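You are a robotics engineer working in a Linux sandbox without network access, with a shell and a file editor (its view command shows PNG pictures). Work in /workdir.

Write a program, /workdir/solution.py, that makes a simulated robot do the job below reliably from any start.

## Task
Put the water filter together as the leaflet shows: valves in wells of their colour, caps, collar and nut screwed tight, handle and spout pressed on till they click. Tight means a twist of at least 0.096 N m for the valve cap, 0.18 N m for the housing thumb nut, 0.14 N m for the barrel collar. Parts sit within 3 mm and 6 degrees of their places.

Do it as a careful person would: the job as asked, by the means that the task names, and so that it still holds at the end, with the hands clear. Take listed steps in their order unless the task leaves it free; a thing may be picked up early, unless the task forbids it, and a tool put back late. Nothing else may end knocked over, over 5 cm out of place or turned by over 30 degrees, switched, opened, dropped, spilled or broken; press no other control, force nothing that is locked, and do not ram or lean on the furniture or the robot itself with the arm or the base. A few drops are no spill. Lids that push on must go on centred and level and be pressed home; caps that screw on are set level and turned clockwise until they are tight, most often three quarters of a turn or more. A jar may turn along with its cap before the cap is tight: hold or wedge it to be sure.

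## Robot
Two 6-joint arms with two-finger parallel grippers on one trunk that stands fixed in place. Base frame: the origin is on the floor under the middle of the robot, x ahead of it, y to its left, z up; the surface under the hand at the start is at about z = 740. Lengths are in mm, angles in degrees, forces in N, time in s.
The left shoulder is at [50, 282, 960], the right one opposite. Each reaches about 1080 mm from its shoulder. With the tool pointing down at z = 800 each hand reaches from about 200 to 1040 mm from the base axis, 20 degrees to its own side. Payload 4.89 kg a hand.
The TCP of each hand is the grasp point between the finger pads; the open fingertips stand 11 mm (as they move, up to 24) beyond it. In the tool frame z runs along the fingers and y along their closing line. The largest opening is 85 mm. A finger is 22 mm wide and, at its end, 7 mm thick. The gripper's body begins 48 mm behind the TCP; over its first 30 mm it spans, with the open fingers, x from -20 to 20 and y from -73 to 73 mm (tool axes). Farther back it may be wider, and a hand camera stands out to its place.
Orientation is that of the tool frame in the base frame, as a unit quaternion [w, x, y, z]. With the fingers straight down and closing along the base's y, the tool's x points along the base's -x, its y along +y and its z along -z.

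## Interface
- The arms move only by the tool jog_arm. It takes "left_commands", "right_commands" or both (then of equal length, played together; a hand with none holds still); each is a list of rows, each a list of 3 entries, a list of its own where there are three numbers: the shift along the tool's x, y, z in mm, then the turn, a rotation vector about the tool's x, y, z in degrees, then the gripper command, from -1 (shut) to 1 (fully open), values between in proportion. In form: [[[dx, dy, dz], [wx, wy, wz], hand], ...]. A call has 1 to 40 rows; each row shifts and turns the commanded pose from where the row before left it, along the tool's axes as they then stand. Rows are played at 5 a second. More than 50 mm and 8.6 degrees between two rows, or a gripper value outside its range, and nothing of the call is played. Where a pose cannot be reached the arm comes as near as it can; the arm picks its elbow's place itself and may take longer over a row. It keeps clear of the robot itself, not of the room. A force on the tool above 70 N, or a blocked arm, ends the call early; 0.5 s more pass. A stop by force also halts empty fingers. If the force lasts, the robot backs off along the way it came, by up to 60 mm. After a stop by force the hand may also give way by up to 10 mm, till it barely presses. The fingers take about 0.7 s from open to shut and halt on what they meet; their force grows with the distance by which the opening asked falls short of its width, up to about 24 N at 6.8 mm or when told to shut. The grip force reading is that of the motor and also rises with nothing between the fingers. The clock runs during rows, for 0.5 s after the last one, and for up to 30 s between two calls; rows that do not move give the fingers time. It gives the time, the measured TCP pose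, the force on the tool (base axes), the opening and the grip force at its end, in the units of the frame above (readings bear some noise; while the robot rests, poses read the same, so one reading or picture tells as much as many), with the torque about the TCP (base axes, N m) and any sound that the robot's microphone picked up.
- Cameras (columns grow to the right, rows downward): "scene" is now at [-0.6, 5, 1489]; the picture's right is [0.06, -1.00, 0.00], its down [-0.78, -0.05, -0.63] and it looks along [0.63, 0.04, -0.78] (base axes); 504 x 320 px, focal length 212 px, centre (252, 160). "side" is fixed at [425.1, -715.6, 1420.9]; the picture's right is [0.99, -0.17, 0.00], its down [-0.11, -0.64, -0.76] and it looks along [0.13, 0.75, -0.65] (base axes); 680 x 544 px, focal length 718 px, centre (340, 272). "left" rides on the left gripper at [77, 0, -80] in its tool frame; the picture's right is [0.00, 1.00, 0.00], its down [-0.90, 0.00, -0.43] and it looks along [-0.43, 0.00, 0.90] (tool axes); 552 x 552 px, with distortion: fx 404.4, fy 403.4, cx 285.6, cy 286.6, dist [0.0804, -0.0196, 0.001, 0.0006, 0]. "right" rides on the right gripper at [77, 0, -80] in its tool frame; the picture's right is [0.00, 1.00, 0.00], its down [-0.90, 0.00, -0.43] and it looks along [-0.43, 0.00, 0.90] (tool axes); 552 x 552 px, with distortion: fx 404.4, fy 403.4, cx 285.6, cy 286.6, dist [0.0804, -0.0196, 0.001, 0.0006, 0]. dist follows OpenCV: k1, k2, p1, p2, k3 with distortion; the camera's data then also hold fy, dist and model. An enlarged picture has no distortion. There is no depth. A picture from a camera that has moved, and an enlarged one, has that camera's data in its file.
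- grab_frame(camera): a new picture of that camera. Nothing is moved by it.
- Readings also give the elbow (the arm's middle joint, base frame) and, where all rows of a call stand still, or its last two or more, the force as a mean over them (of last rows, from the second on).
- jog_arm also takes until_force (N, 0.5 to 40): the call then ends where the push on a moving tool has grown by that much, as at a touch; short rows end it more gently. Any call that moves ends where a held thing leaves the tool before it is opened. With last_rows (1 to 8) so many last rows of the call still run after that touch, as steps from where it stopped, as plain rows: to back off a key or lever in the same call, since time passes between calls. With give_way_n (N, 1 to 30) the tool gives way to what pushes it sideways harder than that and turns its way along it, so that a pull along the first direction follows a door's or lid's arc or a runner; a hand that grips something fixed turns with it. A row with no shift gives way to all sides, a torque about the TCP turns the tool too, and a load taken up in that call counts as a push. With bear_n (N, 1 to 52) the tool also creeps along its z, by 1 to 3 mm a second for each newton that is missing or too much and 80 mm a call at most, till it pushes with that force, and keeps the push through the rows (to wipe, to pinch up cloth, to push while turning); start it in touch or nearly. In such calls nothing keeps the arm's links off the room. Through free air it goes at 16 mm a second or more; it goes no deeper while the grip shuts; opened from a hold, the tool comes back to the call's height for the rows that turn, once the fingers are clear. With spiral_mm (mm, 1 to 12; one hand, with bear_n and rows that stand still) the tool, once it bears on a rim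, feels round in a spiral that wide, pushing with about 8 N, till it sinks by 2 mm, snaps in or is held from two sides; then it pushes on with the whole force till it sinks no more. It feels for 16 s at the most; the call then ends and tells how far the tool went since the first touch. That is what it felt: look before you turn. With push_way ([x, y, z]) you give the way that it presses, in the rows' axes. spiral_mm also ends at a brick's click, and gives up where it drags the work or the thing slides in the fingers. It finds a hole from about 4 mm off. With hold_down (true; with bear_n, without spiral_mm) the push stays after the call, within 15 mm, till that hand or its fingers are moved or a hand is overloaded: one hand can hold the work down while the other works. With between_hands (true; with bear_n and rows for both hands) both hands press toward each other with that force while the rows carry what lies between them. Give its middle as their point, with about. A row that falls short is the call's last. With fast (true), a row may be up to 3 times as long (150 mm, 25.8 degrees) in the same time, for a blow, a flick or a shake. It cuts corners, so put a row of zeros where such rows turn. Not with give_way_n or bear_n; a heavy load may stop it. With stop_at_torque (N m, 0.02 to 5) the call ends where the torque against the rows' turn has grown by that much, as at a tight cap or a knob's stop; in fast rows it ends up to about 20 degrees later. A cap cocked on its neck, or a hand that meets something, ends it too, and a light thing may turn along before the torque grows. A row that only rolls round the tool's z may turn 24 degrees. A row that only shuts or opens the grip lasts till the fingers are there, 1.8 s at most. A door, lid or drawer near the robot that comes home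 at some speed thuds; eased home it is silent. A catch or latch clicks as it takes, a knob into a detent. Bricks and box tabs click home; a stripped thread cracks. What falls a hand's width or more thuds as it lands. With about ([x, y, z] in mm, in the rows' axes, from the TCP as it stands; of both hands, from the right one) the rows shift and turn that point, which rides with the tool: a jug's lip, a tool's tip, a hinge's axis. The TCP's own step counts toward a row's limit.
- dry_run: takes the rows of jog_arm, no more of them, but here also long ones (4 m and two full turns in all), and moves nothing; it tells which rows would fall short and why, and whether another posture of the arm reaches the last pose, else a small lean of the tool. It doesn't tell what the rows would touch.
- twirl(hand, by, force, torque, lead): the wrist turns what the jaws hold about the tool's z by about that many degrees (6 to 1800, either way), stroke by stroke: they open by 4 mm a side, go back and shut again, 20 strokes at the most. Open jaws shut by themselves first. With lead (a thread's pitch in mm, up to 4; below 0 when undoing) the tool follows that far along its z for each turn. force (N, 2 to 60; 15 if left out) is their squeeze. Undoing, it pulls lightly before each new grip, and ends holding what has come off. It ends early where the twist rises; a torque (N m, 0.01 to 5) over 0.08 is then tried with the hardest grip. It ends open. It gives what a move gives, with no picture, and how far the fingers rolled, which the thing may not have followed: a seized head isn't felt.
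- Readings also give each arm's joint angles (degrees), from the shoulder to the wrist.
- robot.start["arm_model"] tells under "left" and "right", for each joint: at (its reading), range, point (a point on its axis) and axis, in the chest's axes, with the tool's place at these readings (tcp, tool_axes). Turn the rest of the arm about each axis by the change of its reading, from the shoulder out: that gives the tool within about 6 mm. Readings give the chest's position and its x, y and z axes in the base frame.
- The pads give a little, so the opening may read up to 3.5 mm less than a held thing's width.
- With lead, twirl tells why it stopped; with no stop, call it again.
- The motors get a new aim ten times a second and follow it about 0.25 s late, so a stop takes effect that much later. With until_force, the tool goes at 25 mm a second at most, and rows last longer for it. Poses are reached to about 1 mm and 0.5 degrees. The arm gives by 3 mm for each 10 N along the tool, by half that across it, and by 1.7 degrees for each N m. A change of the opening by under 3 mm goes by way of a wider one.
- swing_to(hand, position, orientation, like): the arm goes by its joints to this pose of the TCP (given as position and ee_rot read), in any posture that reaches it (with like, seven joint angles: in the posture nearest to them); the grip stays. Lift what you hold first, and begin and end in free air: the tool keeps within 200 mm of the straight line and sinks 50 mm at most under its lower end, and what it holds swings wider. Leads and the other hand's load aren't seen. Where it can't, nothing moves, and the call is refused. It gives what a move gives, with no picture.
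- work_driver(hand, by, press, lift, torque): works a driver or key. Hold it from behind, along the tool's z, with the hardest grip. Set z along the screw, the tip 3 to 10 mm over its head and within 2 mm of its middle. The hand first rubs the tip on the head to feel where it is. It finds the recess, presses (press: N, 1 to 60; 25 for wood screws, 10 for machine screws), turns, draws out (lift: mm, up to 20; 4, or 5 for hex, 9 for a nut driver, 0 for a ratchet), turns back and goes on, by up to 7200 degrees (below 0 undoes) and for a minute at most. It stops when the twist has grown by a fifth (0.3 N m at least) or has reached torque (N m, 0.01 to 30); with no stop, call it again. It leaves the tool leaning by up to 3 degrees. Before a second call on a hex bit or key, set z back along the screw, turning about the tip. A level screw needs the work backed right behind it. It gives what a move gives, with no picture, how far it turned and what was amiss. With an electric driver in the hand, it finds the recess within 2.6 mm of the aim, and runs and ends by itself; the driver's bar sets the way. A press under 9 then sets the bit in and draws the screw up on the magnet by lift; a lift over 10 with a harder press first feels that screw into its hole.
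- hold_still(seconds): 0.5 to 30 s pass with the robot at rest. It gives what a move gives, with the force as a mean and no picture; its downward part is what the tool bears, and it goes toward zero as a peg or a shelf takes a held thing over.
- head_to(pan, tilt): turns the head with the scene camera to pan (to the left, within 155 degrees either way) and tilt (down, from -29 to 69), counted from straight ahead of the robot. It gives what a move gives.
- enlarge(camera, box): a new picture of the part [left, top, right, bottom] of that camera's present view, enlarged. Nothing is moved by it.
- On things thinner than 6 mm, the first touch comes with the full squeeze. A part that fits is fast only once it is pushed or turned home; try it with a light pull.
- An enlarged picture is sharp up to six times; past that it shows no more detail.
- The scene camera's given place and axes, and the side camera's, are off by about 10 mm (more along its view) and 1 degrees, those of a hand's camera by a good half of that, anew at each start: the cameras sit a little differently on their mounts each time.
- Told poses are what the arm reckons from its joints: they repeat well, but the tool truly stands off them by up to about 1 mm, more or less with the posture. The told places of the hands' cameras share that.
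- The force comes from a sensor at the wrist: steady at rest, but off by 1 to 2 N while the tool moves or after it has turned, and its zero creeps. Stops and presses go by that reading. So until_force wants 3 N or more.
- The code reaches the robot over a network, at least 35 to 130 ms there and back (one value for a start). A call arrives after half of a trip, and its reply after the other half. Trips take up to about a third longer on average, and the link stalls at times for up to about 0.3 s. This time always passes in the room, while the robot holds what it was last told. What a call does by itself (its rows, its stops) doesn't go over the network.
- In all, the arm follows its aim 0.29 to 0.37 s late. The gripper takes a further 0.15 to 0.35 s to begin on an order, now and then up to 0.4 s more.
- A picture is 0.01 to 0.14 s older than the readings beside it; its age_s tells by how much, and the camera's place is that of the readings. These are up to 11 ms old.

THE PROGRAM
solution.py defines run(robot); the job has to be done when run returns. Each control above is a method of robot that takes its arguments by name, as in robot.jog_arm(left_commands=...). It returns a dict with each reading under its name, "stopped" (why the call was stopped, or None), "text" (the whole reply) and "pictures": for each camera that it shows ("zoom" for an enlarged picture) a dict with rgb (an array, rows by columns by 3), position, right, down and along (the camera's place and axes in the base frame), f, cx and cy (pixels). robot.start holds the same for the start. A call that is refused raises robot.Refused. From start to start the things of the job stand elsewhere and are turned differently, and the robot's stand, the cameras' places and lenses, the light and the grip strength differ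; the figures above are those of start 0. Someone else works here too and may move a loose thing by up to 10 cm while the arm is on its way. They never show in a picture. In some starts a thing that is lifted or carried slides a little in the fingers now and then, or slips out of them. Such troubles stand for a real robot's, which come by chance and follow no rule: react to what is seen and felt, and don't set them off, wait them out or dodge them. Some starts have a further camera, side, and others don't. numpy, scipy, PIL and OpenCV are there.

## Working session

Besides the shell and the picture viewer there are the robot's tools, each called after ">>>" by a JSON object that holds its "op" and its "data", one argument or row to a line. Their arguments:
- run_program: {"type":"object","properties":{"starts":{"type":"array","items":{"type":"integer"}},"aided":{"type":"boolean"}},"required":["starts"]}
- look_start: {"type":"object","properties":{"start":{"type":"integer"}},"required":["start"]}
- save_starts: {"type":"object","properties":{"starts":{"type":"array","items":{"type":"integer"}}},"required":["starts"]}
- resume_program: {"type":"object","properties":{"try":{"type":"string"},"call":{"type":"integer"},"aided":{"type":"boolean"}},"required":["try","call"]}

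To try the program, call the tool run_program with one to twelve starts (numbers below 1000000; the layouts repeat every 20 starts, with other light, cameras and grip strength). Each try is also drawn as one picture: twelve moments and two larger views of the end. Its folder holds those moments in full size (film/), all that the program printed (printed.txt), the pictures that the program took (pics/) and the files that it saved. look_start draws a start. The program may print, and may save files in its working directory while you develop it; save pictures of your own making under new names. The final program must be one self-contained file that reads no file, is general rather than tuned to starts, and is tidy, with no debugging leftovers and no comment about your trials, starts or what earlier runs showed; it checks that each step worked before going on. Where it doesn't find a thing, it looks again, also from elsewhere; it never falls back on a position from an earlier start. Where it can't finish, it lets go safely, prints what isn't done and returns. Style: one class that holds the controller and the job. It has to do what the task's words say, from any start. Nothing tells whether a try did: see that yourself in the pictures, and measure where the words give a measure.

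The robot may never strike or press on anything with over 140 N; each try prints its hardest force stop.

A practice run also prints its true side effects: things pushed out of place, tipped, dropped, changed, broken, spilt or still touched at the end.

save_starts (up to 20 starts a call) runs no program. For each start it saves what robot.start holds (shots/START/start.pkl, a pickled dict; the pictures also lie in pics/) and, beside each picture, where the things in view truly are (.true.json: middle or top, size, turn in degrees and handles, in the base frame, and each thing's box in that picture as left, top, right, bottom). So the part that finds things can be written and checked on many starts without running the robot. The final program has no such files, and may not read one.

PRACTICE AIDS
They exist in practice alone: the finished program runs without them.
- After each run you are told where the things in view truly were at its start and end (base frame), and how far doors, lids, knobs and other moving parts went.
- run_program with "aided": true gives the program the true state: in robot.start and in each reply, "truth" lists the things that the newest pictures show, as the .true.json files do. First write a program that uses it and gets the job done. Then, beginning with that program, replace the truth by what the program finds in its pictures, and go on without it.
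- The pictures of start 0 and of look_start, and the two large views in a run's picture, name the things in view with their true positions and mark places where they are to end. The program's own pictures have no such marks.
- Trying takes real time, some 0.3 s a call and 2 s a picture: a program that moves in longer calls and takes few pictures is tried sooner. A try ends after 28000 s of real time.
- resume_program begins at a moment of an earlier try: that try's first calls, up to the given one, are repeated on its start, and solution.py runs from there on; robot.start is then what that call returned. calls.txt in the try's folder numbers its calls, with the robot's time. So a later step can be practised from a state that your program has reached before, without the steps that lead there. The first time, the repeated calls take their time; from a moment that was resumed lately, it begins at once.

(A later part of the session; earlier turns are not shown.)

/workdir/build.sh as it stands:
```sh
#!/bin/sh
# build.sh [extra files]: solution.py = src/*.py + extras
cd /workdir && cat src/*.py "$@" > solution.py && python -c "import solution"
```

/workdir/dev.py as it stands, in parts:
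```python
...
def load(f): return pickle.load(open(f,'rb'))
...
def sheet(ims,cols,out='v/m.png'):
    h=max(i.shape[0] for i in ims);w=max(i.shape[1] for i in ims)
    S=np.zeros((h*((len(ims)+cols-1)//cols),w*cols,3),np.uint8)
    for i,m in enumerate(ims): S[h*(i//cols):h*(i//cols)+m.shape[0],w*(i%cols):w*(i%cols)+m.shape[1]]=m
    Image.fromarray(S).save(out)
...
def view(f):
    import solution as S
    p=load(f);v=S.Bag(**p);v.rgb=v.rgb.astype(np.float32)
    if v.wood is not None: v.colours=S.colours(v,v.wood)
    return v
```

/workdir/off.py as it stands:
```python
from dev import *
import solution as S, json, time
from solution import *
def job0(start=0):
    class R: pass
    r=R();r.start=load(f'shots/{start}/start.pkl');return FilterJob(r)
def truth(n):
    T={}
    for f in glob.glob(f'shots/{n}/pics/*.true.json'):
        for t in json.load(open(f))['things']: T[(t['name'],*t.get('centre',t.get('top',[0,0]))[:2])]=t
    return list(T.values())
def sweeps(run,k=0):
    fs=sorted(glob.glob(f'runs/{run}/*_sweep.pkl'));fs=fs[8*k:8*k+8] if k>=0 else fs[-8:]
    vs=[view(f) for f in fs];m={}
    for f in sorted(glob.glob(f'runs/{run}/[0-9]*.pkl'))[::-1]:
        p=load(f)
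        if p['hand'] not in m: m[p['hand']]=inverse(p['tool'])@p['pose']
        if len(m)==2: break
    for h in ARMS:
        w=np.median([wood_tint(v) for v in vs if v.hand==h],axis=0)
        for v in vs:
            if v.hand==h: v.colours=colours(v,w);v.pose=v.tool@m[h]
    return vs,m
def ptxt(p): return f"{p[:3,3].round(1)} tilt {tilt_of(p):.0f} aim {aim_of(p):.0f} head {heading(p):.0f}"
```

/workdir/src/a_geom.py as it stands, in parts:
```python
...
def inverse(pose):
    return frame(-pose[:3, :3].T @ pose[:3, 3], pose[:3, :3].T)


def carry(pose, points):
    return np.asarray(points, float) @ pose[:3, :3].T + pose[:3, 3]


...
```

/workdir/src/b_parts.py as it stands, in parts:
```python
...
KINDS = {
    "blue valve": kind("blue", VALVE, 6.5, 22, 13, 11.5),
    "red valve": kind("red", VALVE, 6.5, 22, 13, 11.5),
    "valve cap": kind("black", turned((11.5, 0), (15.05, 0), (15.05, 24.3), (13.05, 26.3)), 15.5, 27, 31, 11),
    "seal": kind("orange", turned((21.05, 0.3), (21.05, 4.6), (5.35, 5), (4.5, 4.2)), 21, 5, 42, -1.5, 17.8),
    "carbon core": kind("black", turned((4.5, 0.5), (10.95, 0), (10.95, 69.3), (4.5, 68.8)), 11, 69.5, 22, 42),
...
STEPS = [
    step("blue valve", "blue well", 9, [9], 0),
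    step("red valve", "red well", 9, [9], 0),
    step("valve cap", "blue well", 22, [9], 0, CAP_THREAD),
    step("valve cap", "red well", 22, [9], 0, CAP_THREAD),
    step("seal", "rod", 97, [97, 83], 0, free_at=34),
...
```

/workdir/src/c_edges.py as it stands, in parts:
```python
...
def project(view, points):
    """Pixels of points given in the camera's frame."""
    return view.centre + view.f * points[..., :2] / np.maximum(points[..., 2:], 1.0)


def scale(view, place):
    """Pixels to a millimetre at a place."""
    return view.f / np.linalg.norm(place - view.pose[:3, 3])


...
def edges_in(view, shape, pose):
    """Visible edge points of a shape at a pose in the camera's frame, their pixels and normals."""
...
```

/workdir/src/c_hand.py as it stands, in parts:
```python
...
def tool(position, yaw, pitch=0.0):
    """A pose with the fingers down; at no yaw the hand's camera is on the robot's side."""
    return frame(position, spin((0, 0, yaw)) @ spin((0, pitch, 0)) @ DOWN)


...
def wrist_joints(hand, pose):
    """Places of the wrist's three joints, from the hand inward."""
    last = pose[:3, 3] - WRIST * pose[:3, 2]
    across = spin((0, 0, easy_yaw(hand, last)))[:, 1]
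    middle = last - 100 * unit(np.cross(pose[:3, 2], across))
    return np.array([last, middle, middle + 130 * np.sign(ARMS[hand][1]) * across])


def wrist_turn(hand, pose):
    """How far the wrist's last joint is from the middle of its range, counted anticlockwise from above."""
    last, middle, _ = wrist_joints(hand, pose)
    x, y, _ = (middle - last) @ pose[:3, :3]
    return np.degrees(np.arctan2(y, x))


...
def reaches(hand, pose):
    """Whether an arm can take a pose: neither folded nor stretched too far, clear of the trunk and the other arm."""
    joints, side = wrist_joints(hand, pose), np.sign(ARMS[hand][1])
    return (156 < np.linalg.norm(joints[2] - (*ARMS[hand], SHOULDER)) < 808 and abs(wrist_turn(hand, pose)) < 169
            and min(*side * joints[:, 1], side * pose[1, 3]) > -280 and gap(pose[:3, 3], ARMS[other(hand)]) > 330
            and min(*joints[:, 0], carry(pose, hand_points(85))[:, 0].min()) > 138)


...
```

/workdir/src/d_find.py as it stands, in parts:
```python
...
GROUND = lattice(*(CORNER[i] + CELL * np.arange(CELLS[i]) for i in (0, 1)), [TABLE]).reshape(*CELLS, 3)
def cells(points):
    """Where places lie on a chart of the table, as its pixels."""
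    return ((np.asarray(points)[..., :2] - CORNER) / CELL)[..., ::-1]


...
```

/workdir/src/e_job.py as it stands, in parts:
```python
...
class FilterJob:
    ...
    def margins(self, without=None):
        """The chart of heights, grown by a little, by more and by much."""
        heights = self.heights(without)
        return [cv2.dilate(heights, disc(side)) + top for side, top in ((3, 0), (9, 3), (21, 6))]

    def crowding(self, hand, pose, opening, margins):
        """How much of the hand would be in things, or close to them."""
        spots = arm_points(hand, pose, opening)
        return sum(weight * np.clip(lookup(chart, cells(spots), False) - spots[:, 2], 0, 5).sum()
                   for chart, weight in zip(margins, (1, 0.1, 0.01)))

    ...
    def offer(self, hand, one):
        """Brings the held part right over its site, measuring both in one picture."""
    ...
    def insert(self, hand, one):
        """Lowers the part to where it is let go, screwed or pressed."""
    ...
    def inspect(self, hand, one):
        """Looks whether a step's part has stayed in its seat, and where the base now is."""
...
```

```bash
cd /workdir; for r in 1 3; do echo "#### $r"; grep -E "=====|MISHAP|DROP|plan |examine|TRUTH|middle|on site|cpu|hold " runs/013_start$r/log.txt | sed 's/^stock.*missing/missing/' | cut -c1-170; done
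```

```text
#### 1
===== blue valve blue well
missing [] cpu 27
plan right blue valve [424.4 -46.6 740. ] tilt 0 aim -102 head 0 cost 7.4 ready True lean 0 w 13
DROP at [ 650.  -120.   775.8] -90
MISHAP the blue valve slipped out of the fingers
on site? no
examine blue valve [ 658.  -105.8  759.8] tilt 178 aim -84 head 180
  fit examine [-0.03  0.01  0.96 -0.05  0.05 -0.  ] m 0.55 sh 1.00
examined True [ 657.7 -106.   739.7] tilt 0 aim -166 head -0
TRUTH [([657.0, -106.0, 751.0], 91.0, 0)]
  middle [ 657.59 -106.02  751.06]
missing [] cpu 15
plan right blue valve [ 657.7 -106.   739.7] tilt 0 aim -166 head -0 cost 8.1 ready True lean 0 w 13
  hold [-0.62 -0.12  0.19] [ 0. -0.  0.]
===== red valve red well
plan left red valve [645.8 232.5 740. ] tilt 0 aim 170 head 0 cost 10.1 ready True lean 0 w 13
DROP at [ 650.  -200.   775.6] 90
MISHAP the red valve slipped out of the fingers
on site? no
examine red valve [ 651.9 -230.5  744.7] tilt 90 aim 90 head -92
  fit examine [ 0.   -0.    0.    0.    0.01  0.01] m 0.59 sh 1.00
examined True [ 651.3 -209.1  746.7] tilt 90 aim -90 head 93
TRUTH [([651.0, -220.0, 747.0], -180.0, 90)]
  middle [ 651.28 -220.47  746.62]
missing [] cpu 19
plan right red valve [ 651.3 -209.1  746.7] tilt 90 aim -90 head 93 cost 52.5 ready False lean 25 w 22
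plan right red valve [657.5 -68.9 746.6] tilt 90 aim -90 head 1 cost 48.8 ready False lean 50 w 13.0
MISHAP the red valve is no longer where it was
on site? no
examine red valve [694.  -26.6 744.3] tilt 94 aim 49 head -131
  fit examine [-0.   -0.   -0.    0.01 -0.01 -0.  ] m 0.57 sh 1.00
examined True [693.  -27.  746.7] tilt 90 aim 48 head -130
TRUTH [([700.0, -19.0, 747.0], 139.0, 90)]
  middle [700.51 -18.5  746.58]
missing [] cpu 15
plan right red valve [693.  -27.  746.7] tilt 90 aim 48 head -130 cost 56.9 ready False lean 25 w 13.0
plan right red valve [ 650.3 -134.3  746.5] tilt 90 aim 90 head -166 cost 48.6 ready False lean 50 w 13.0
plan right red valve [ 659.4 -103.7  740. ] tilt 0 aim 168 head 60 cost 6.8 ready True lean 0 w 13
  hold [-0.28 -0.62  0.41] [ 0. -0.  0.]
===== valve cap blue well
plan left valve cap [382.4 300.3 740. ] tilt 0 aim -56 head 0 cost 8.3 ready True lean 0 w 31
MISHAP the left hand did not get to its place (stopped in row 28 (left hand): the arm was blocked (forearm on something outside); the commanded pose is now the measured o
missing [] cpu 9
plan right valve cap [651.6 -81.  740.1] tilt 1 aim 112 head -60 cost 6.8 ready True lean 0 w 31
  hold [-0.6  -0.49  0.52] [-0. -0.  0.]
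===== valve cap red well
plan right valve cap [389.3 235.  740. ] tilt 0 aim -72 head 0 cost 8.8 ready True lean 0 w 31
DROP at [650.   -80.   775.06] -90
MISHAP the valve cap slipped out of the fingers
on site? no
examine valve cap [ 470.  -124.8  763. ] tilt 82 aim -10 head -9
examined False 
TRUTH [([572.0, -197.0, 755.0], 24.0, 90), ([515.0, -69.0, 780.0], -66.0, 0)]
examine valve cap [ 578.  -207.4  753.3] tilt 89 aim 114 head 113
  fit examine [ 0.    0.   -0.   -0.   -0.01  0.  ] m 0.48 sh 1.00
examined True [ 577.  -208.5  755.7] tilt 89 aim 114 head 112
TRUTH [([572.0, -197.0, 755.0], 24.0, 90), ([515.0, -69.0, 780.0], -66.0, 0)]
  middle [ 571.68 -196.5   755.81]
missing [] cpu 48
plan right valve cap [ 577.  -208.5  755.7] tilt 89 aim 114 head 112 cost 53.3 ready False lean 25 w 27
plan right valve cap [ 656.1 -107.   755. ] tilt 90 aim -90 head -179 cost 48.2 ready False lean 50 w 31.0
plan right valve cap [ 649.2 -106.1  740.1] tilt 1 aim 1 head 65 cost 6.7 ready True lean 0 w 31
  hold [-0.6  -0.02  0.53] [ 0.   -0.62 -0.  ]
#### 3
===== seal rod
missing [] cpu 29
plan left seal [521.4 -89.  757.8] tilt 0 aim -152 head 0 cost 7.1 ready True lean 0 w 42
DROP at [ 610.  -240.   760.9] 180
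MISHAP the seal slipped out of the fingers
on site? no
examine carbon core [ 474.3 -233.5  750.7] tilt 90 aim -178 head 5
  fit examine [-0.1   0.07 -0.22  0.    0.59  0.21] m 0.61 sh 1.00
examined True [ 405.2 -235.6  750.5] tilt 90 aim 2 head -159
TRUTH [([441.0, -235.0, 751.0], 92.0, 90)]
  middle [ 439.82 -234.49  750.54]
examine seal [ 650.3 -236.9  744.3] tilt 178 aim -101 head -180
  fit examine [-0.   -0.   -0.01  0.02  0.05  0.14] m 0.67 sh 1.00
examined True [ 650.3 -237.8  739.5] tilt 2 aim 19 head 0
TRUTH [([651.0, -238.0, 742.0], 140.0, 0), ([522.0, -159.0, 760.0], -90.0, 0)]
  middle [ 650.36 -237.75  742.15]
missing [] cpu 41
plan left seal [ 521.  -159.1  757.8] tilt 0 aim -121 head 0 cost 7.4 ready True lean 0 w 42
  hold [-0.45 -0.03  0.79] [-0. -0.  0.]
===== carbon core rod
plan right carbon core [ 405.2 -235.6  750.5] tilt 90 aim 2 head -159 cost 50.7 ready False lean 50 w 22
plan right carbon core [ 544.2 -439.7  740. ] tilt 0 aim 31 head -180 cost 7.7 ready True lean 0 w 22
DROP at [ 530.   -440.    805.41] 90
MISHAP the carbon core slipped out of the fingers
on site? no
examine carbon core [ 530.1 -443.7  749.4] tilt 90 aim 85 head -94
  fit examine [-0.01 -0.    0.04  0.   -0.01  0.02] m 0.58 sh 1.00
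examined True [ 535.8 -375.1  750.2] tilt 91 aim -95 head -96
TRUTH [([534.0, -410.0, 751.0], 175.0, 90)]
  middle [ 532.98 -409.67  749.79]
missing [] cpu 29
plan right carbon core [ 535.8 -375.1  750.2] tilt 91 aim -95 head -96 cost 53.2 ready False lean 51 w 22
plan right carbon core [ 705.1 -439.5  740.1] tilt 0 aim -86 head -180 cost 7.7 ready True lean 0 w 22
  hold [-0.14  0.14 -0.67] [ 0.  0. -0.]
===== ceramic element rod
plan right ceramic element [ 614.3 -347.   740. ] tilt 0 aim 92 head -0 cost 7.7 ready True lean 0 w 42
DROP at [ 650.   -360.    804.34] -90
MISHAP the ceramic element slipped out of the fingers
on site? no
examine ceramic element [ 603.  -398.3  762.5] tilt 92 aim 89 head -92
  fit examine [ 0.  -0.   0.  -0.  -0.2 -0. ] m 0.75 sh 1.00
examined True [ 602.9 -398.2  760.1] tilt 90 aim 90 head 45
TRUTH [([604.0, -364.0, 761.0], 0.0, 90)]
  middle [ 603.06 -363.21  760.33]
missing [] cpu 27
plan right ceramic element [ 602.9 -398.2  760.1] tilt 90 aim 90 head 45 cost 49.0 ready False lean 50 w 42
plan right ceramic element [ 738.5 -401.2  740.1] tilt 0 aim -148 head -1 cost 7.7 ready True lean 0 w 42
  hold [ 0.15 -0.56  0.19] [ 0. -0.  0.]
===== seal rod
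plan right seal [ 650.3 -237.8  739.5] tilt 2 aim 19 head 0 cost 11.9 ready True lean 0 w 42
DROP at [ 730.   -400.    763.48] 90
MISHAP the seal slipped out of the fingers
on site? no
examine seal [ 735.  -444.6  742. ] tilt 177 aim 101 head -180
  fit examine [ 0.02  0.02  0.46  0.11 -0.1   0.14] m 0.73 sh 1.00
examined True [ 735.5 -444.1  739. ] tilt 0 aim -124 head 0
TRUTH [([736.0, -444.0, 742.0], -74.0, 0), ([663.0, 63.0, 768.0], -11.0, 0)]
  middle [ 735.48 -444.06  741.67]
missing [] cpu 14
plan right seal [ 735.5 -444.1  739. ] tilt 0 aim -124 head 0 cost 12.5 ready True lean 0 w 42
  hold [ 0.17 -0.23 -0.25] [-0. -0.  0.]
```

```bash
cd /workdir && for r in 5 7; do echo "#### $r"; grep -E "=====|MISHAP|DROP|plan |examine|TRUTH|middle|on site|cpu|hold " runs/013_start$r/log.txt | sed 's/^stock.*missing/missing/' | cut -c1-170; done; for r in 1 5 7; do grep -B2 -A1 "did not get" runs/013_start$r/log.txt | cut -c1-330; done
```

```text
#### 5
===== filter housing rod
missing [] cpu 23
plan left filter housing [542.6 149.  740. ] tilt 0 aim 31 head -0 cost 5.9 ready True lean 0 w 52
MISHAP the left hand did not get to its place (out of reach)
missing [] cpu 7
plan left filter housing [568.3 159.4 740.1] tilt 0 aim -8 head 20 cost 5.9 ready True lean 0 w 52
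  hold [-0.33 -0.08  0.95] [ 0. -0.  0.]
===== housing thumb nut rod
plan left housing thumb nut [348.2 189.2 740. ] tilt 0 aim 108 head 0 cost 7.4 ready True lean 0 w 30
DROP at [570. 160. 769.] 90
MISHAP the housing thumb nut slipped out of the fingers
on site? no
examine housing thumb nut [571.1 125.3 759.3] tilt 175 aim 136 head -180
  fit examine [ 0.12  0.01  0.59 -0.91  2.72 -0.02] m 0.39 sh 1.00
examined True [571.9 125.6 739.3] tilt 0 aim 141 head -0
TRUTH [([572.0, 126.0, 747.0], 44.0, 0)]
  middle [571.9  125.59 748.92]
missing [] cpu 15
plan left housing thumb nut [571.9 125.6 739.3] tilt 0 aim 141 head -0 cost 8.0 ready True lean 0 w 30
  hold [-0.18  0.35 -0.31] [-0.  0. -0.]
===== spout nipple
plan left spout [425.  265.1 740. ] tilt 0 aim -93 head 150 cost 7.9 ready True lean 0 w 23
MISHAP the left hand did not get to its place (out of reach)
missing [] cpu 8
plan left spout [571.  158.9 740. ] tilt 0 aim 129 head -179 cost 6.4 ready True lean 0 w 23
  hold [ 0.81 -0.36 -1.04] [0.   0.   0.86]
#### 7
===== piston barrel
missing [] cpu 25
plan left piston [504.  274.9 750. ] tilt 0 aim -71 head 0 cost 4.8 ready True lean 0 w 12
MISHAP the left hand did not get to its place (out of reach)
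missing [] cpu 8
plan right piston [ 412.4 -240.8  740. ] tilt 0 aim 108 head -0 cost 6.6 ready True lean 0 w 12
  hold [-0.83  0.31  0.73] [-0.  0. -0.]
===== barrel collar barrel
plan left barrel collar [314.8 295.6 740. ] tilt 0 aim -10 head -0 cost 7.8 ready True lean 0 w 49
MISHAP the barrel collar is no longer where it was
on site? no
examine barrel collar [259.6 327.  738.7] tilt 1 aim 37 head -0
  fit examine [ 0.    0.   -0.    0.02 -0.01 -0.06] m 0.66 sh 1.00
examined True [259.8 326.3 738.8] tilt 1 aim 31 head -0
TRUTH [([260.0, 327.0, 748.0], -79.0, 0)]
  middle [259.92 326.31 747.32]
missing [] cpu 27
plan left barrel collar [259.8 326.3 738.8] tilt 1 aim 31 head -0 cost 48.9 ready False lean 20 w 49
plan right barrel collar [ 360.4 -240.1  740.1] tilt 0 aim 8 head -30 cost 6.6 ready True lean 0 w 49
DROP at [ 370.   -240.    762.95] -90
MISHAP the barrel collar slipped out of the fingers
on site? no
examine barrel collar [ 368.5 -196.   741.4] tilt 0 aim -126 head 0
  fit examine [-0.   -0.    0.   -0.01  0.01 -0.01] m 0.47 sh 1.00
examined True [ 368.1 -196.7  739.4] tilt 0 aim 88 head -0
TRUTH [([368.0, -197.0, 748.0], 148.0, 0)]
  middle [ 368.05 -196.68  747.91]
missing [] cpu 23
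plan right barrel collar [ 368.1 -196.7  739.4] tilt 0 aim 88 head -0 cost 8.7 ready True lean 0 w 49
  hold [-0.07 -0.26  0.07] [-0. -0. -0.]
===== pump handle barrel
plan left pump handle [604.6 310.2 740. ] tilt 0 aim 8 head 0 cost 6.7 ready True lean 0 w 42
MISHAP the left hand did not get to its place (stopped in row 9 (left hand): the arm was blocked; the commanded pose is now the measured one)
MISHAP the left hand did not get to its place (out of reach)
MISHAP the left hand did not get to its place (out of reach)
#245 459.4 l move<fetch 5 [382.9 299.9 798.8] L[342.7 188.9  -1.7] F [0.1, 0.0, -1.1] T [-0.01, 0.02, 0.01] w 30.4 21.3 j6 57.8 
#246 466.9 l move<travel<offer 29 [ -31.24 -145.59  115.5 ] L[ -61.7 -150.7   74.2] F [0.8, 1.8, 0.7] T [0.01, 0.16, -0.12] w 30.4 20.7 j6 123.4 the left forearm leant on something, up to 99 N | hardest press of base, trunk or arm so far: 92 N | stops so far: 1 | stopped in row 28 (left hand): the arm was blocked (forearm on som
MISHAP the left hand did not get to its place (stopped in row 28 (left hand): the arm was blocked (forearm on something outside); the commanded pose is now the measured one)
#247 470.0 l move<back_out<persist 12 [ 653.7 -122.6  993.4] L[ -61.8 -150.2  212. ] F [1.1, 1.4, 0.5] T [-0.01, 0.22, -0.15] w 30.4 20.6 j6 123.5 the left forearm leant on something, up to 13 N | hardest press of base, trunk or arm so far: 92 N | stops so far: 1
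#46 88.3 l move<fetch 5 [542.9 150.1 838.7] L[-169.1  103.8   -2.2] F [-0.2, 0.4, -2.0] T [-0.06, -0.02, -0.04] w 52.3 42.5 j6 -4.9 
#47 94.2 l move<travel<offer 22 [263.26  -4.52 157.8 ] L[202.6  59.8  93.5] F [2.0, -3.4, -1.1] T [0.28, 0.13, 0.48] w 52.3 42.7 j6 -128.9 
MISHAP the left hand did not get to its place (out of reach)
#48 96.8 l move<back_out<persist 9 [ 454.4 -223.8  995.4] L[202.5  60.  191. ] F [1.4, -3.7, -1.7] T [0.3, -0.01, 0.49] w 52.3 42.5 j6 -128.9 
--
#184 408.9 l move<fetch 5 [425.  266.  799.1] L[-354.1   -8.4   -1.3] F [-0.8, -0.4, -0.8] T [0.08, -0.12, -0.03] w 22.8 42.6 j6 -27.2 
#185 416.1 l move<travel<offer 31 [265.98  -8.45 181.5 ] L[139.4  21.3 138.2] F [1.5, -3.4, -0.4] T [0.28, 0.09, 0.47] w 22.8 42.2 j6 -131.7 
MISHAP the left hand did not get to its place (out of reach)
#186 418.3 l move<back_out<persist 7 [ 449.3 -227.3  995.3] L[139.4  21.2 212. ] F [1.8, -4.9, -0.7] T [0.38, 0.06, 0.65] w 22.8 43.0 j6 -131.8 
#46 88.8 l move<fetch 5 [504.7 275.2 882.8] L[-152.9   69.1    8.9] F [-0.2, -0.6, -0.6] T [0.06, -0.03, -0.04] w 12.0 36.1 j6 1.4 
#47 95.2 l move<travel<offer 27 [278.82 -12.81 199.8 ] L[336.7  79.3 117.7] F [-0.6, 2.9, -5.0] T [-0.19, -0.34, -0.47] w 12.0 35.8 j6 -123.1 
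MISHAP the left hand did not get to its place (out of reach)
#48 97.2 l move<back_out<persist 6 [ 412.6 -214.9  994.7] L[336.3  79.8 173.1] F [-0.8, 2.9, -5.4] T [-0.19, -0.41, -0.46] w 12.0 36.1 j6 -123.3 
--
#230 500.4 l move<fetch 5 [604.9 309.6 798.5] L[-189.3  170.2   -0.7] F [-0.3, 0.3, -0.8] T [-0.01, -0.04, -0.02] w 41.3 35.8 j6 37.1 
#231 504.4 l move<travel<offer 10 [-336.02  237.64   94.9 ] L[-275.2  209.6   51.1] F [-1.9, 0.5, -2.8] T [-0.01, 0.23, 0.05] w 41.3 35.3 j6 -2.0 the left wrist leant on something, up to 76 N | hardest press of base, trunk or arm so far: 53 N | stops so far: 1 | stopped in row 9 (left hand): the arm was blocked; the commanded po
MISHAP the left hand did not get to its place (stopped in row 9 (left hand): the arm was blocked; the commanded pose is now the measured one)
#232 507.7 l move<back_out<persist 13 [673.5 394.4 995. ] L[-274.5  209.2  211.2] F [-2.1, 0.8, -2.8] T [-0.05, 0.23, 0.08] w 41.3 35.6 j6 -2.0 hardest press of base, trunk or arm so far: 53 N | stops so far: 1
--- survey
#233 509.0 l move<soar<sweep 7 [ 673.4  394.4 1068.7] L[-274.6  209.5  284.4] F [-2.1, 0.6, -2.4] T [-0.03, 0.16, 0.05] w 41.3 35.7 j6 -2.1 hardest press of base, trunk or arm so far: 53 N | stops so far: 1
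MISHAP the left hand did not get to its place (out of reach)
#234 510.4 l move<back_out<persist 3 [ 673.6  394.4 1068.4] L[-274.6  209.7  284.1] F [-2.4, 0.9, -2.9] T [-0.05, 0.19, 0.07] w 41.3 35.4 j6 -2.1 hardest press of base, trunk or arm so far: 53 N | stops so far: 1
--- survey
#235 511.3 l move<soar<sweep 6 [ 672.1  394.2 1072.3] L[-274.4  208.2  287.9] F [-1.9, 0.4, -2.7] T [0.01, 0.24, 0.01] w 41.3 35.3 j6 -2.1 hardest press of base, trunk or arm so far: 53 N | stops so far: 1
MISHAP the left hand did not get to its place (out of reach)
#236 512.6 l move<back_out<clear_hands 3 [ 672.1  394.2 1072.3] L[-274.4  208.2  287.9] F [-2.1, 0.4, -2.6] T [0.01, 0.2, 0.0] w 41.3 35.9 j6 -2.1 hardest press of base, trunk or arm so far: 53 N | stops so far: 1
```

View /workdir/runs/013_start7/film.png

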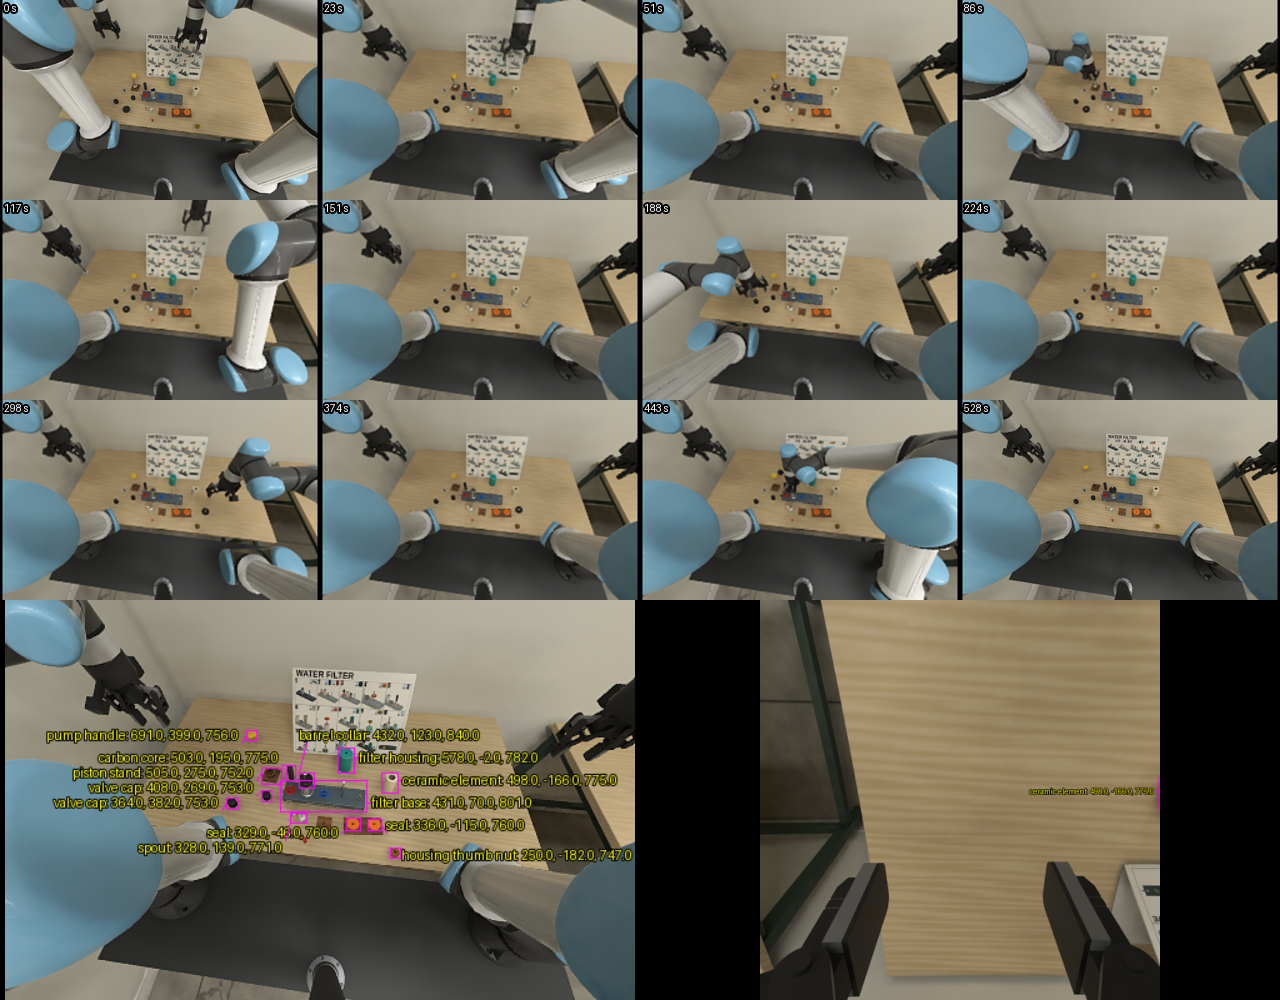

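```bash
cd /workdir && tail -8 runs/013_start7/calls.txt | cut -c1-400; tail -5 runs/013_start7/log.txt | cut -c1-250; python - <<'EOF'
import pickle,pprint
s=pickle.load(open('/workdir/shots/7/start.pkl','rb'))
pprint.pprint(s['arm_model'],width=200)
EOF
```

```text
234 510.4 s jog_arm
235 511.3 s jog_arm
236 512.6 s jog_arm
237 517.6 s jog_arm
238 520.3 s jog_arm
239 521.8 s jog_arm
240 524.5 s jog_arm
241 527.7 s jog_arm
#237 517.6 l move<travel<set_aside 17 [690.6 399.3 798.3] L[-280.4  254.5   -0.9] F [-0.1, 0.2, -1.5] T [-0.02, 0.08, -0.01] w 41.3 35.2 j6 -10.5 hardest press of base, trunk or arm so far: 53 N | stops so far: 1
#238 520.3 l sink<set_aside<clear_hands 12 [690.8 399.4 773.1] L[-280.5  254.6  -26.1] F [-0.1, -0.1, 0.3] T [0.03, 0.01, -0.01] w 41.3 35.6 j6 -10.5 hardest press of base, trunk or arm so far: 53 N | stops so far: 1 | stopped in row 11 (left hand): 
#239 521.8 l grip<let_go<set_aside 1 [690.8 399.4 773. ]  F [-0.1, -0.1, -0.1] T [0.02, -0.01, -0.01] w 55.2 0.1 j6 -10.5 hardest press of base, trunk or arm so far: 53 N | stops so far: 1
#240 524.5 l move<let_go<set_aside 10 [691.1 399.6 965.2]  F [0.2, 0.0, -0.2] T [0.0, 0.01, -0.03] w 55.7 0.1 j6 -10.6 hardest press of base, trunk or arm so far: 53 N | stops so far: 1
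#241 527.7 l move<soar<park 12 [ 399.3  482.3 1089.5]  F [0.4, 0.0, -0.4] T [0.03, 0.04, -0.02] w 55.2 0.1 j6 -33.2 hardest press of base, trunk or arm so far: 53 N | stops so far: 1
{'left': {'at': [-12.45, 15.85, 0.0, 87.23, 103.11, 89.98, -12.45],
          'axis': [[0.0, 0.0, -1.0], [-0.2156, 0.9765, 0.0], [0.0, 0.0, 0.0], [-0.2156, 0.9765, 0.0], [0.2156, -0.9765, 0.0], [0.9765, 0.2156, 0.0004], [-0.0005, 0.0003, 1.0]],
          'point': [[60.0, 420.0, 0.0], [89.8, 285.2, 0.0], [89.8, 285.2, 0.0], [174.9, 438.2, 408.8], [547.7, 520.5, 320.1], [575.1, 396.5, 320.1], [672.8, 418.0, 220.1]],
          'range': [[-170.0, 170.0], [-95.0, 112.0], [0.0, 0.0], [2.0, 164.0], [-66.0, 273.0], [-170.0, 170.0], [-175.0, 175.0]],
          'slides': [False, False, False, False, False, False, False],
          'tcp': [672.9, 418.0, 78.1],
          'tool_axes': [[-1.0, 0.0, -0.0005], [0.0, 1.0, -0.0003], [0.0005, -0.0003, -1.0]]},
 'right': {'at': [23.23, 14.91, 0.0, 82.09, 97.01, 90.01, 23.21],
           'axis': [[0.0, 0.0, 1.0], [-0.3945, 0.9189, 0.0], [0.0, 0.0, 0.0], [-0.3945, 0.9189, 0.0], [0.3945, -0.9189, 0.0], [-0.9189, -0.3945, -0.0001], [0.0002, -0.0001, -1.0]],
           'point': [[60.0, -420.0, 0.0], [5.6, -293.2, 0.0], [5.6, -293.2, 0.0], [157.7, -370.4, 410.7], [515.3, -217.0, 362.9], [465.2, -100.3, 362.9], [557.1, -60.8, 262.9]],
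           'range': [[-170.0, 170.0], [-95.0, 112.0], [0.0, 0.0], [2.0, 164.0], [-66.0, 273.0], [-170.0, 170.0], [-175.0, 175.0]],
           'slides': [False, False, False, False, False, False, False],
           'tcp': [557.1, -60.8, 120.9],
           'tool_axes': [[-1.0, -0.0003, -0.0002], [-0.0003, 1.0, -0.0001], [0.0002, -0.0001, -1.0]]}}
```

```bash
cd /workdir && ./build.sh && cat > /tmp/t5.py <<'EOF'
import sys;sys.path.insert(0,'/workdir')
from off import *
def state(run,c):
    fs=sorted(glob.glob(f'runs/{run}/state*.pkl'),key=lambda f:int(f.split('state')[-1][:-4]))
    f=[f for f in fs if int(f.split('state')[-1][:-4])<=c][-1];d=load(f);j=job0()
    for k in('mount','wood','base','chart','things','held','opening','lens'): setattr(j,k,d[k])
    j.done=STEPS[:d['done']];return j
for run,c,pos in(('013_start1',246,(653.7,-122.6,855.5)),('013_start5',47,(454,-224,897)),('013_start7',231,(673.5,394.4,835))):
    j=state(run,c);print(run,'far edge',[GROUND[np.nonzero(j.chart.usable[:,int(cells((0,y))[0])])[0][[0,-1]],0,0] for y in(-400,400)])
    for yaw in(-90,0,90,180):
      for pitch in (45,62):
        p=tool(pos,yaw,pitch);print(yaw,pitch,reaches('left',p),'%.0f'%wrist_turn('left',p),'%.1f'%j.crowding('left',p,30,j.margins()),wrist_joints('left',p).round().tolist())
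EOF
python /tmp/t5.py; python mont.py 2>&1 | head -3; cat mont.py
```

```text
013_start1 far edge [array([267., 972.]), array([264., 969.])]
-90 45 False -38 0.0 [[654.0, -294.0, 1027.0], [592.0, -238.0, 1082.0], [679.0, -141.0, 1082.0]]
-90 62 False -26 0.0 [[654.0, -336.0, 969.0], [610.0, -294.0, 1048.0], [700.0, -200.0, 1048.0]]
0 45 False 20 11.7 [[825.0, -123.0, 1027.0], [758.0, -89.0, 1093.0], [818.0, 27.0, 1093.0]]
0 62 False 13 260.2 [[867.0, -123.0, 969.0], [822.0, -100.0, 1055.0], [879.0, 17.0, 1055.0]]
90 45 True 119 0.0 [[654.0, 49.0, 1027.0], [566.0, 82.0, 993.0], [612.0, 204.0, 993.0]]
90 62 True 124 0.7 [[654.0, 91.0, 969.0], [571.0, 117.0, 920.0], [610.0, 241.0, 920.0]]
180 45 True -149 0.0 [[483.0, -123.0, 1027.0], [422.0, -70.0, 966.0], [507.0, 28.0, 966.0]]
180 62 True -156 0.2 [[440.0, -123.0, 969.0], [397.0, -82.0, 888.0], [486.0, 12.0, 888.0]]
013_start5 far edge [array([219., 921.]), array([219., 921.])]
-90 45 False -26 0.0 [[454.0, -395.0, 1068.0], [411.0, -331.0, 1132.0], [518.0, -258.0, 1132.0]]
-90 62 False -17 0.0 [[454.0, -438.0, 1011.0], [425.0, -393.0, 1095.0], [534.0, -322.0, 1095.0]]
0 45 True 30 0.0 [[625.0, -224.0, 1068.0], [564.0, -173.0, 1129.0], [647.0, -73.0, 1129.0]]
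0 62 False 20 0.0 [[668.0, -224.0, 1011.0], [624.0, -190.0, 1094.0], [704.0, -87.0, 1094.0]]
90 45 True 137 0.0 [[454.0, -53.0, 1068.0], [386.0, -1.0, 1016.0], [466.0, 102.0, 1016.0]]
90 62 True 145 0.0 [[454.0, -10.0, 1011.0], [397.0, 28.0, 938.0], [470.0, 136.0, 938.0]]
180 45 True -130 0.0 [[283.0, -224.0, 1068.0], [238.0, -147.0, 1023.0], [350.0, -81.0, 1023.0]]
180 62 True -138 0.0 [[240.0, -224.0, 1011.0], [206.0, -157.0, 945.0], [321.0, -97.0, 945.0]]
013_start7 far edge [array([219., 921.]), array([219., 921.])]
-90 45 True -82 0.7 [[674.0, 223.0, 1006.0], [575.0, 233.0, 1016.0], [588.0, 363.0, 1016.0]]
-90 62 True -70 119.6 [[674.0, 181.0, 949.0], [579.0, 197.0, 978.0], [601.0, 325.0, 978.0]]
0 45 True -6 0.0 [[845.0, 394.0, 1006.0], [774.0, 385.0, 1076.0], [756.0, 513.0, 1076.0]]
0 62 True -4 0.0 [[887.0, 394.0, 949.0], [840.0, 388.0, 1037.0], [823.0, 517.0, 1037.0]]
90 45 True 56 0.0 [[674.0, 566.0, 1006.0], [591.0, 526.0, 1046.0], [535.0, 643.0, 1046.0]]
90 62 True 40 0.0 [[674.0, 608.0, 949.0], [609.0, 572.0, 1016.0], [546.0, 686.0, 1016.0]]
180 45 False 170 0.0 [[502.0, 394.0, 1006.0], [433.0, 377.0, 937.0], [401.0, 503.0, 937.0]]
180 62 False 172 0.0 [[460.0, 394.0, 949.0], [413.0, 381.0, 861.0], [378.0, 506.0, 861.0]]
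Traceback (most recent call last):
  File "/workdir/mont.py", line 3, in <module>
    out,cols,size,rot=sys.argv[1],int(sys.argv[2]),int(sys.argv[3]),int(sys.argv[4])
import sys,pickle,glob
from PIL import Image,ImageDraw
out,cols,size,rot=sys.argv[1],int(sys.argv[2]),int(sys.argv[3]),int(sys.argv[4])
fs=sys.argv[5:]
W=Image.new('RGB',(cols*size,size*((len(fs)+cols-1)//cols)))
for i,f in enumerate(fs):
    im=Image.fromarray(pickle.load(open(f,'rb'))['rgb']) if f.endswith('pkl') else Image.open(f).convert('RGB')
    im=im.rotate(rot); k=size/max(im.size); im=im.resize((int(im.size[0]*k),int(im.size[1]*k)),Image.LANCZOS)
    ImageDraw.Draw(im).text((2,im.size[1]-12),f.split('/')[-1][:-4],fill=(255,0,255))
    W.paste(im,(size*(i%cols),size*(i//cols)))
W.save(out)
```

```bash
cd /workdir && python - <<'EOF'
import sys
from off import *
for r in (1,3):
    f=sorted(glob.glob(f'runs/013_start{r}/*inspect.pkl'))[-1]
    print([(t['name'],t['tilt']) for t in load(f)['truth']])
    for f in sorted(glob.glob(f'runs/013_start{r}/*offer.pkl')):
        p=load(f);print(f[-14:],[(t['name'],t['tilt']) for t in p['truth'] if t['name']==p['held']['name']])
EOF
for r in 1 3; do grep -A12 "^examine " runs/013_start$r/log.txt | grep -E "^examine |pic" | cut -c1-30 | tr '\n' ' '; echo; done
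```

```text
[('filter base', 0), ('red valve', 0), ('blue valve', 0), ('seal', 0), ('seal', 0), ('carbon core', 0), ('ceramic element', 0), ('filter housing', 0), ('piston', 0), ('valve cap', 0), ('valve cap', 0), ('housing thumb nut', 0), ('barrel collar', 0), ('pump handle', 0), ('spout', 0), ('seal rest', 0)]
/038_offer.pkl [('blue valve', 1)]
/084_offer.pkl [('red valve', 1)]
/098_offer.pkl [('valve cap', 0), ('valve cap', 0)]
/128_offer.pkl [('valve cap', 1), ('valve cap', 0)]
[('filter base', 0), ('red valve', 0), ('blue valve', 0), ('seal', 0), ('seal', 0), ('carbon core', 0), ('ceramic element', 180), ('filter housing', 0), ('piston', 0), ('valve cap', 0), ('valve cap', 0), ('housing thumb nut', 0), ('barrel collar', 0), ('pump handle', 0), ('spout', 0), ('spout block', 0)]
/042_offer.pkl [('seal', 0), ('seal', 1)]
/068_offer.pkl [('carbon core', 0)]
/092_offer.pkl [('ceramic element', 180)]
/114_offer.pkl [('seal', 0), ('seal', 0)]
examine blue valve [ 658.  -10   pic 32 surround   pic 33 surround   pic 34 surround   pic 35 surround examine red valve [ 651.9 -230   pic 54 surround   pic 55 surround   pic 56 surround   pic 57 surround examine red valve [694.  -26.6   pic 74 surround   pic 75 surround   pic 76 surround   pic 77 surround examine valve cap [ 470.  -124   pic 114 surround   pic 115 surround   pic 116 surround   pic 117 surround examine valve cap [ 578.  -207   pic 118 surround   pic 119 surround   pic 120 surround   pic 121 surround 
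examine carbon core [ 474.3 -2   pic 32 surround   pic 33 surround   pic 34 surround   pic 35 surround examine seal [ 650.3 -236.9  7   pic 36 surround   pic 37 surround   pic 38 surround   pic 39 surround examine carbon core [ 530.1 -4   pic 60 surround   pic 61 surround   pic 62 surround   pic 63 surround examine ceramic element [ 603.   pic 84 surround   pic 85 surround   pic 86 surround   pic 87 surround examine seal [ 735.  -444.6  7   pic 108 surround   pic 109 surround   pic 110 surround   pic 111 surround 
```

```bash
cd /workdir && cat > crop.py <<'EOF'
import sys
from off import *
def crops(run,ns,name,size=330,fitted=None,gamma=.75):
    out=[]
    for n in ns:
        v=view(glob.glob(f'runs/{run}/{n:03}_*.pkl')[0]);k=KINDS[name]
        c=min((t['centre'] for t in v.truth if t['name']==name),key=lambda c:np.linalg.norm(project(v,carry(inverse(v.pose),[c]))[0]-np.array(v.free.shape)/2))
        px=project(v,carry(inverse(v.pose),[c]))[0];w=scale(v,np.array(c))*(np.hypot(2*k.radius,k.height)+8);lo=px-w/2;q=size/w
        im=cv2.warpAffine(v.rgb,np.array([[q,0,-lo[0]*q],[0,q,-lo[1]*q]]),(size,size),flags=cv2.INTER_CUBIC)
        im=(255*(im.clip(0,255)/255)**gamma).astype(np.uint8)
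        if fitted is not None:
            for p in (edges_in(v,k.shape,inverse(v.pose)@fitted).pixels[::2]-lo)*q: cv2.circle(im,(int(p[0]*16),int(p[1]*16)),8,(255,0,255),-1,cv2.LINE_AA,4)
        out.append(im)
    return out
EOF
python - <<'EOF'
from crop import *
sheet(crops('013_start1',range(54,58),'red valve')+crops('013_start1',range(118,122),'valve cap',gamma=.5)+crops('013_start3',range(32,36),'carbon core',gamma=.5)+crops('013_start3',range(84,88),'ceramic element'),4)
EOF
```

```text
(no output)
```

View /workdir/v/m.png

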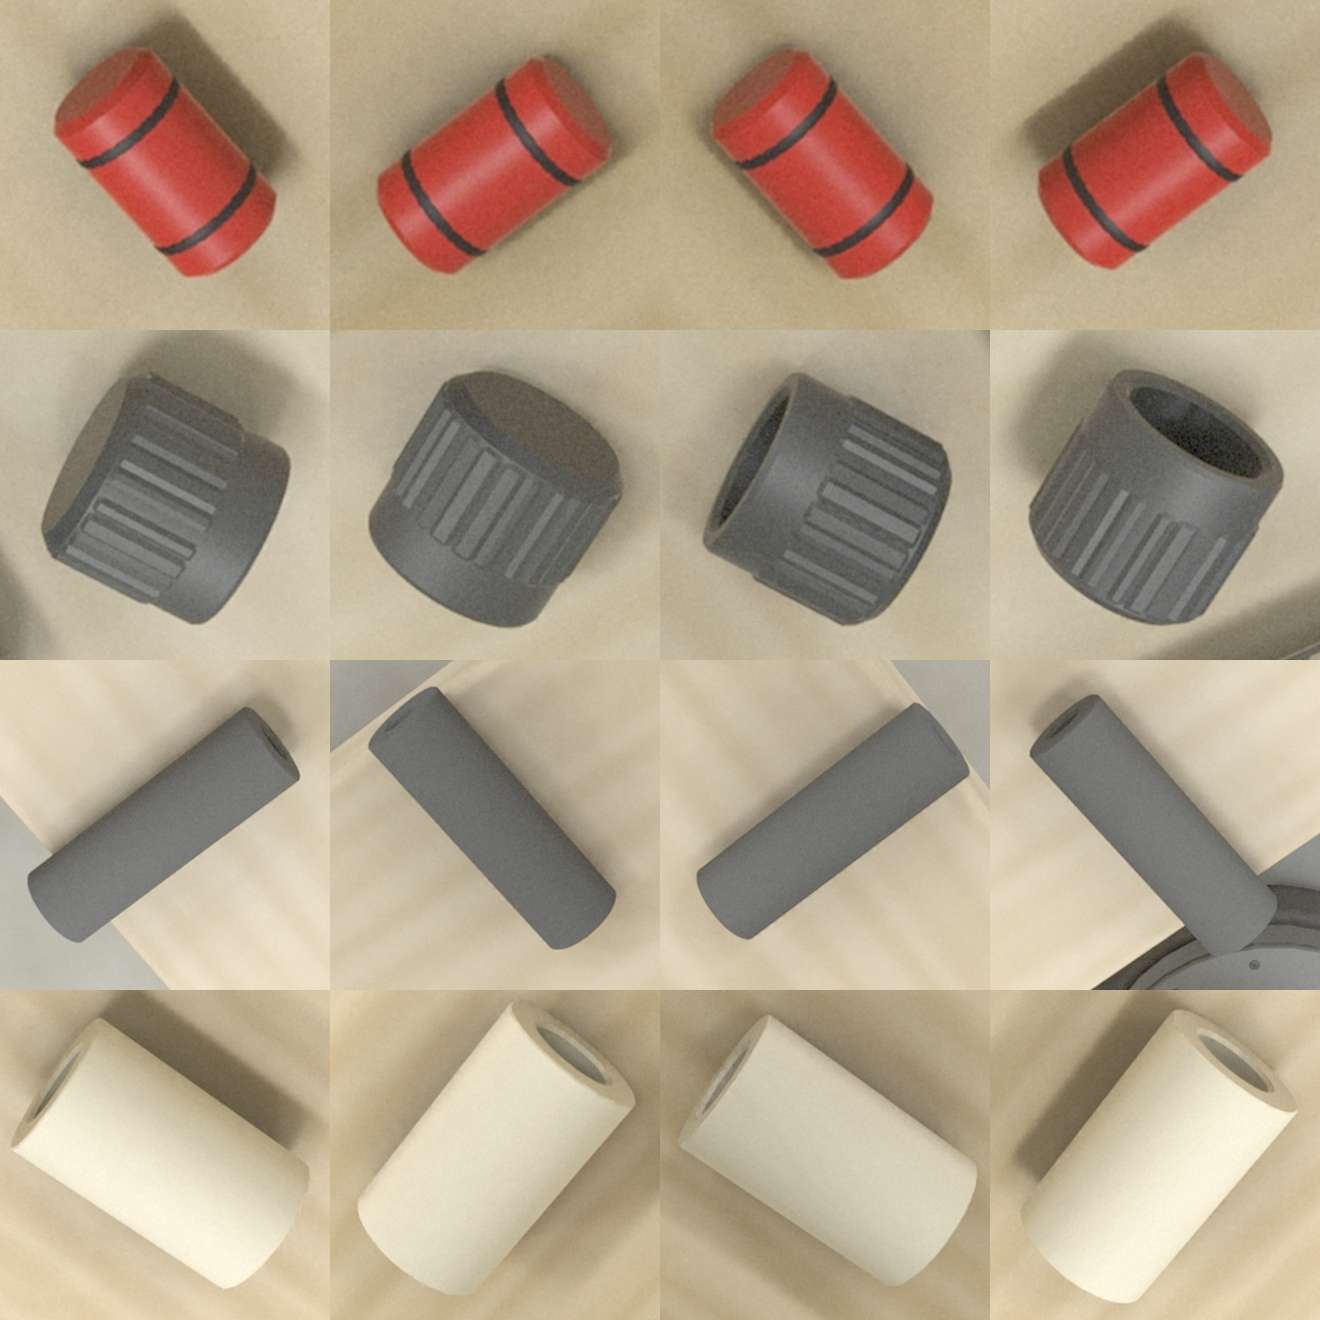

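```bash
cd /workdir && cat shapefit.py
```

```text
from dev import *
exec(open('src/a_geom.py').read()+open('src/c_edges.py').read());G=globals()
def shapefit(views,build,p0,pose_of,q0,qle,ple=1.0,reaches=(5,4,3,2.5,2.5)):
    """build(p)->shape; pose_of(q,i)->camera-from-object"""
    names=list(p0);p=np.array([p0[k] for k in names],float);x=np.r_[p,q0];mean=x.copy();le=np.r_[np.full(len(p),ple),qle];n=len(p)
    mk=lambda x:build(Bag(**dict(zip(names,x[:n]))))
    for reach in reaches:
        S=mk(x);SL=[];PL=[];PW=[]
        Sd=[mk(x+.01*e) for e in np.eye(len(x))[:n]]
        seg=lambda S:np.array([(a,*b,*c) for a,pr in S.lathes for b,c in zip(pr,pr[1:])],float)
        c=seg(S)
        for i,v in enumerate(views):
            T=pose_of(x[n:],i);E=edges_in(v,S,T)
            if len(E.points)<8: continue
            P=E.points
            r=np.hypot(P[:,:1]-c[:,0],P[:,1:2]);d=c[:,3:5]-c[:,1:3]
            t=(((r-c[:,1])*d[:,0]+(P[:,2:]-c[:,2])*d[:,1])/((d**2).sum(1)+1e-9)).clip(0,1)
            dist=np.hypot(r-c[:,1]-t*d[:,0],P[:,2:]-c[:,2]-t*d[:,1]);j=dist.argmin(1);t=t[np.arange(len(j)),j]
            ok=(dist.min(1)<.01)[:,None]
            rad=unit(np.c_[P[:,0]-c[j,0],P[:,1],0*t]);cols=[]
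            for s in Sd:
                dc=(seg(s)-c)[j]
                Q=P+ok*(rad*(dc[:,1]*(1-t)+dc[:,3]*t)[:,None]+np.c_[dc[:,0],0*t,dc[:,2]*(1-t)+dc[:,4]*t])
                cols.append(((project(v,carry(T,Q))-E.pixels)*E.normals).sum(1)/.01)
            for e in np.eye(len(q0)):
                cols.append(((project(v,carry(pose_of(x[n:]+.01*e,i),P))-E.pixels)*E.normals).sum(1)/.01)
            pl,pw=crossings(v,E,reach);SL.append(np.stack(cols,1));PL.append(pl);PW.append(pw)
        slope,place,power=map(np.vstack,(SL,PL,PW));ch=np.zeros(len(x));rows=np.arange(len(slope))
        for scale in np.geomspace(reach/2,.5,8):
            miss=place-(slope@ch)[:,None];W=power/(1+(miss/scale)**2)**2;pk=W.argmax(1);w=2*W[rows,pk]
            N=slope.T@(slope*w[:,None])+np.diag(le**-2.)
            ch=np.linalg.solve(N,slope.T@(w*place[rows,pk])+(mean-x)/le**2)
        x=x+ch
    print('match',(abs(miss).min(1)<.9).mean().round(2),{k:round(float(a),2) for k,a in zip(names,x)})
    return mk(x),x[n:]
```

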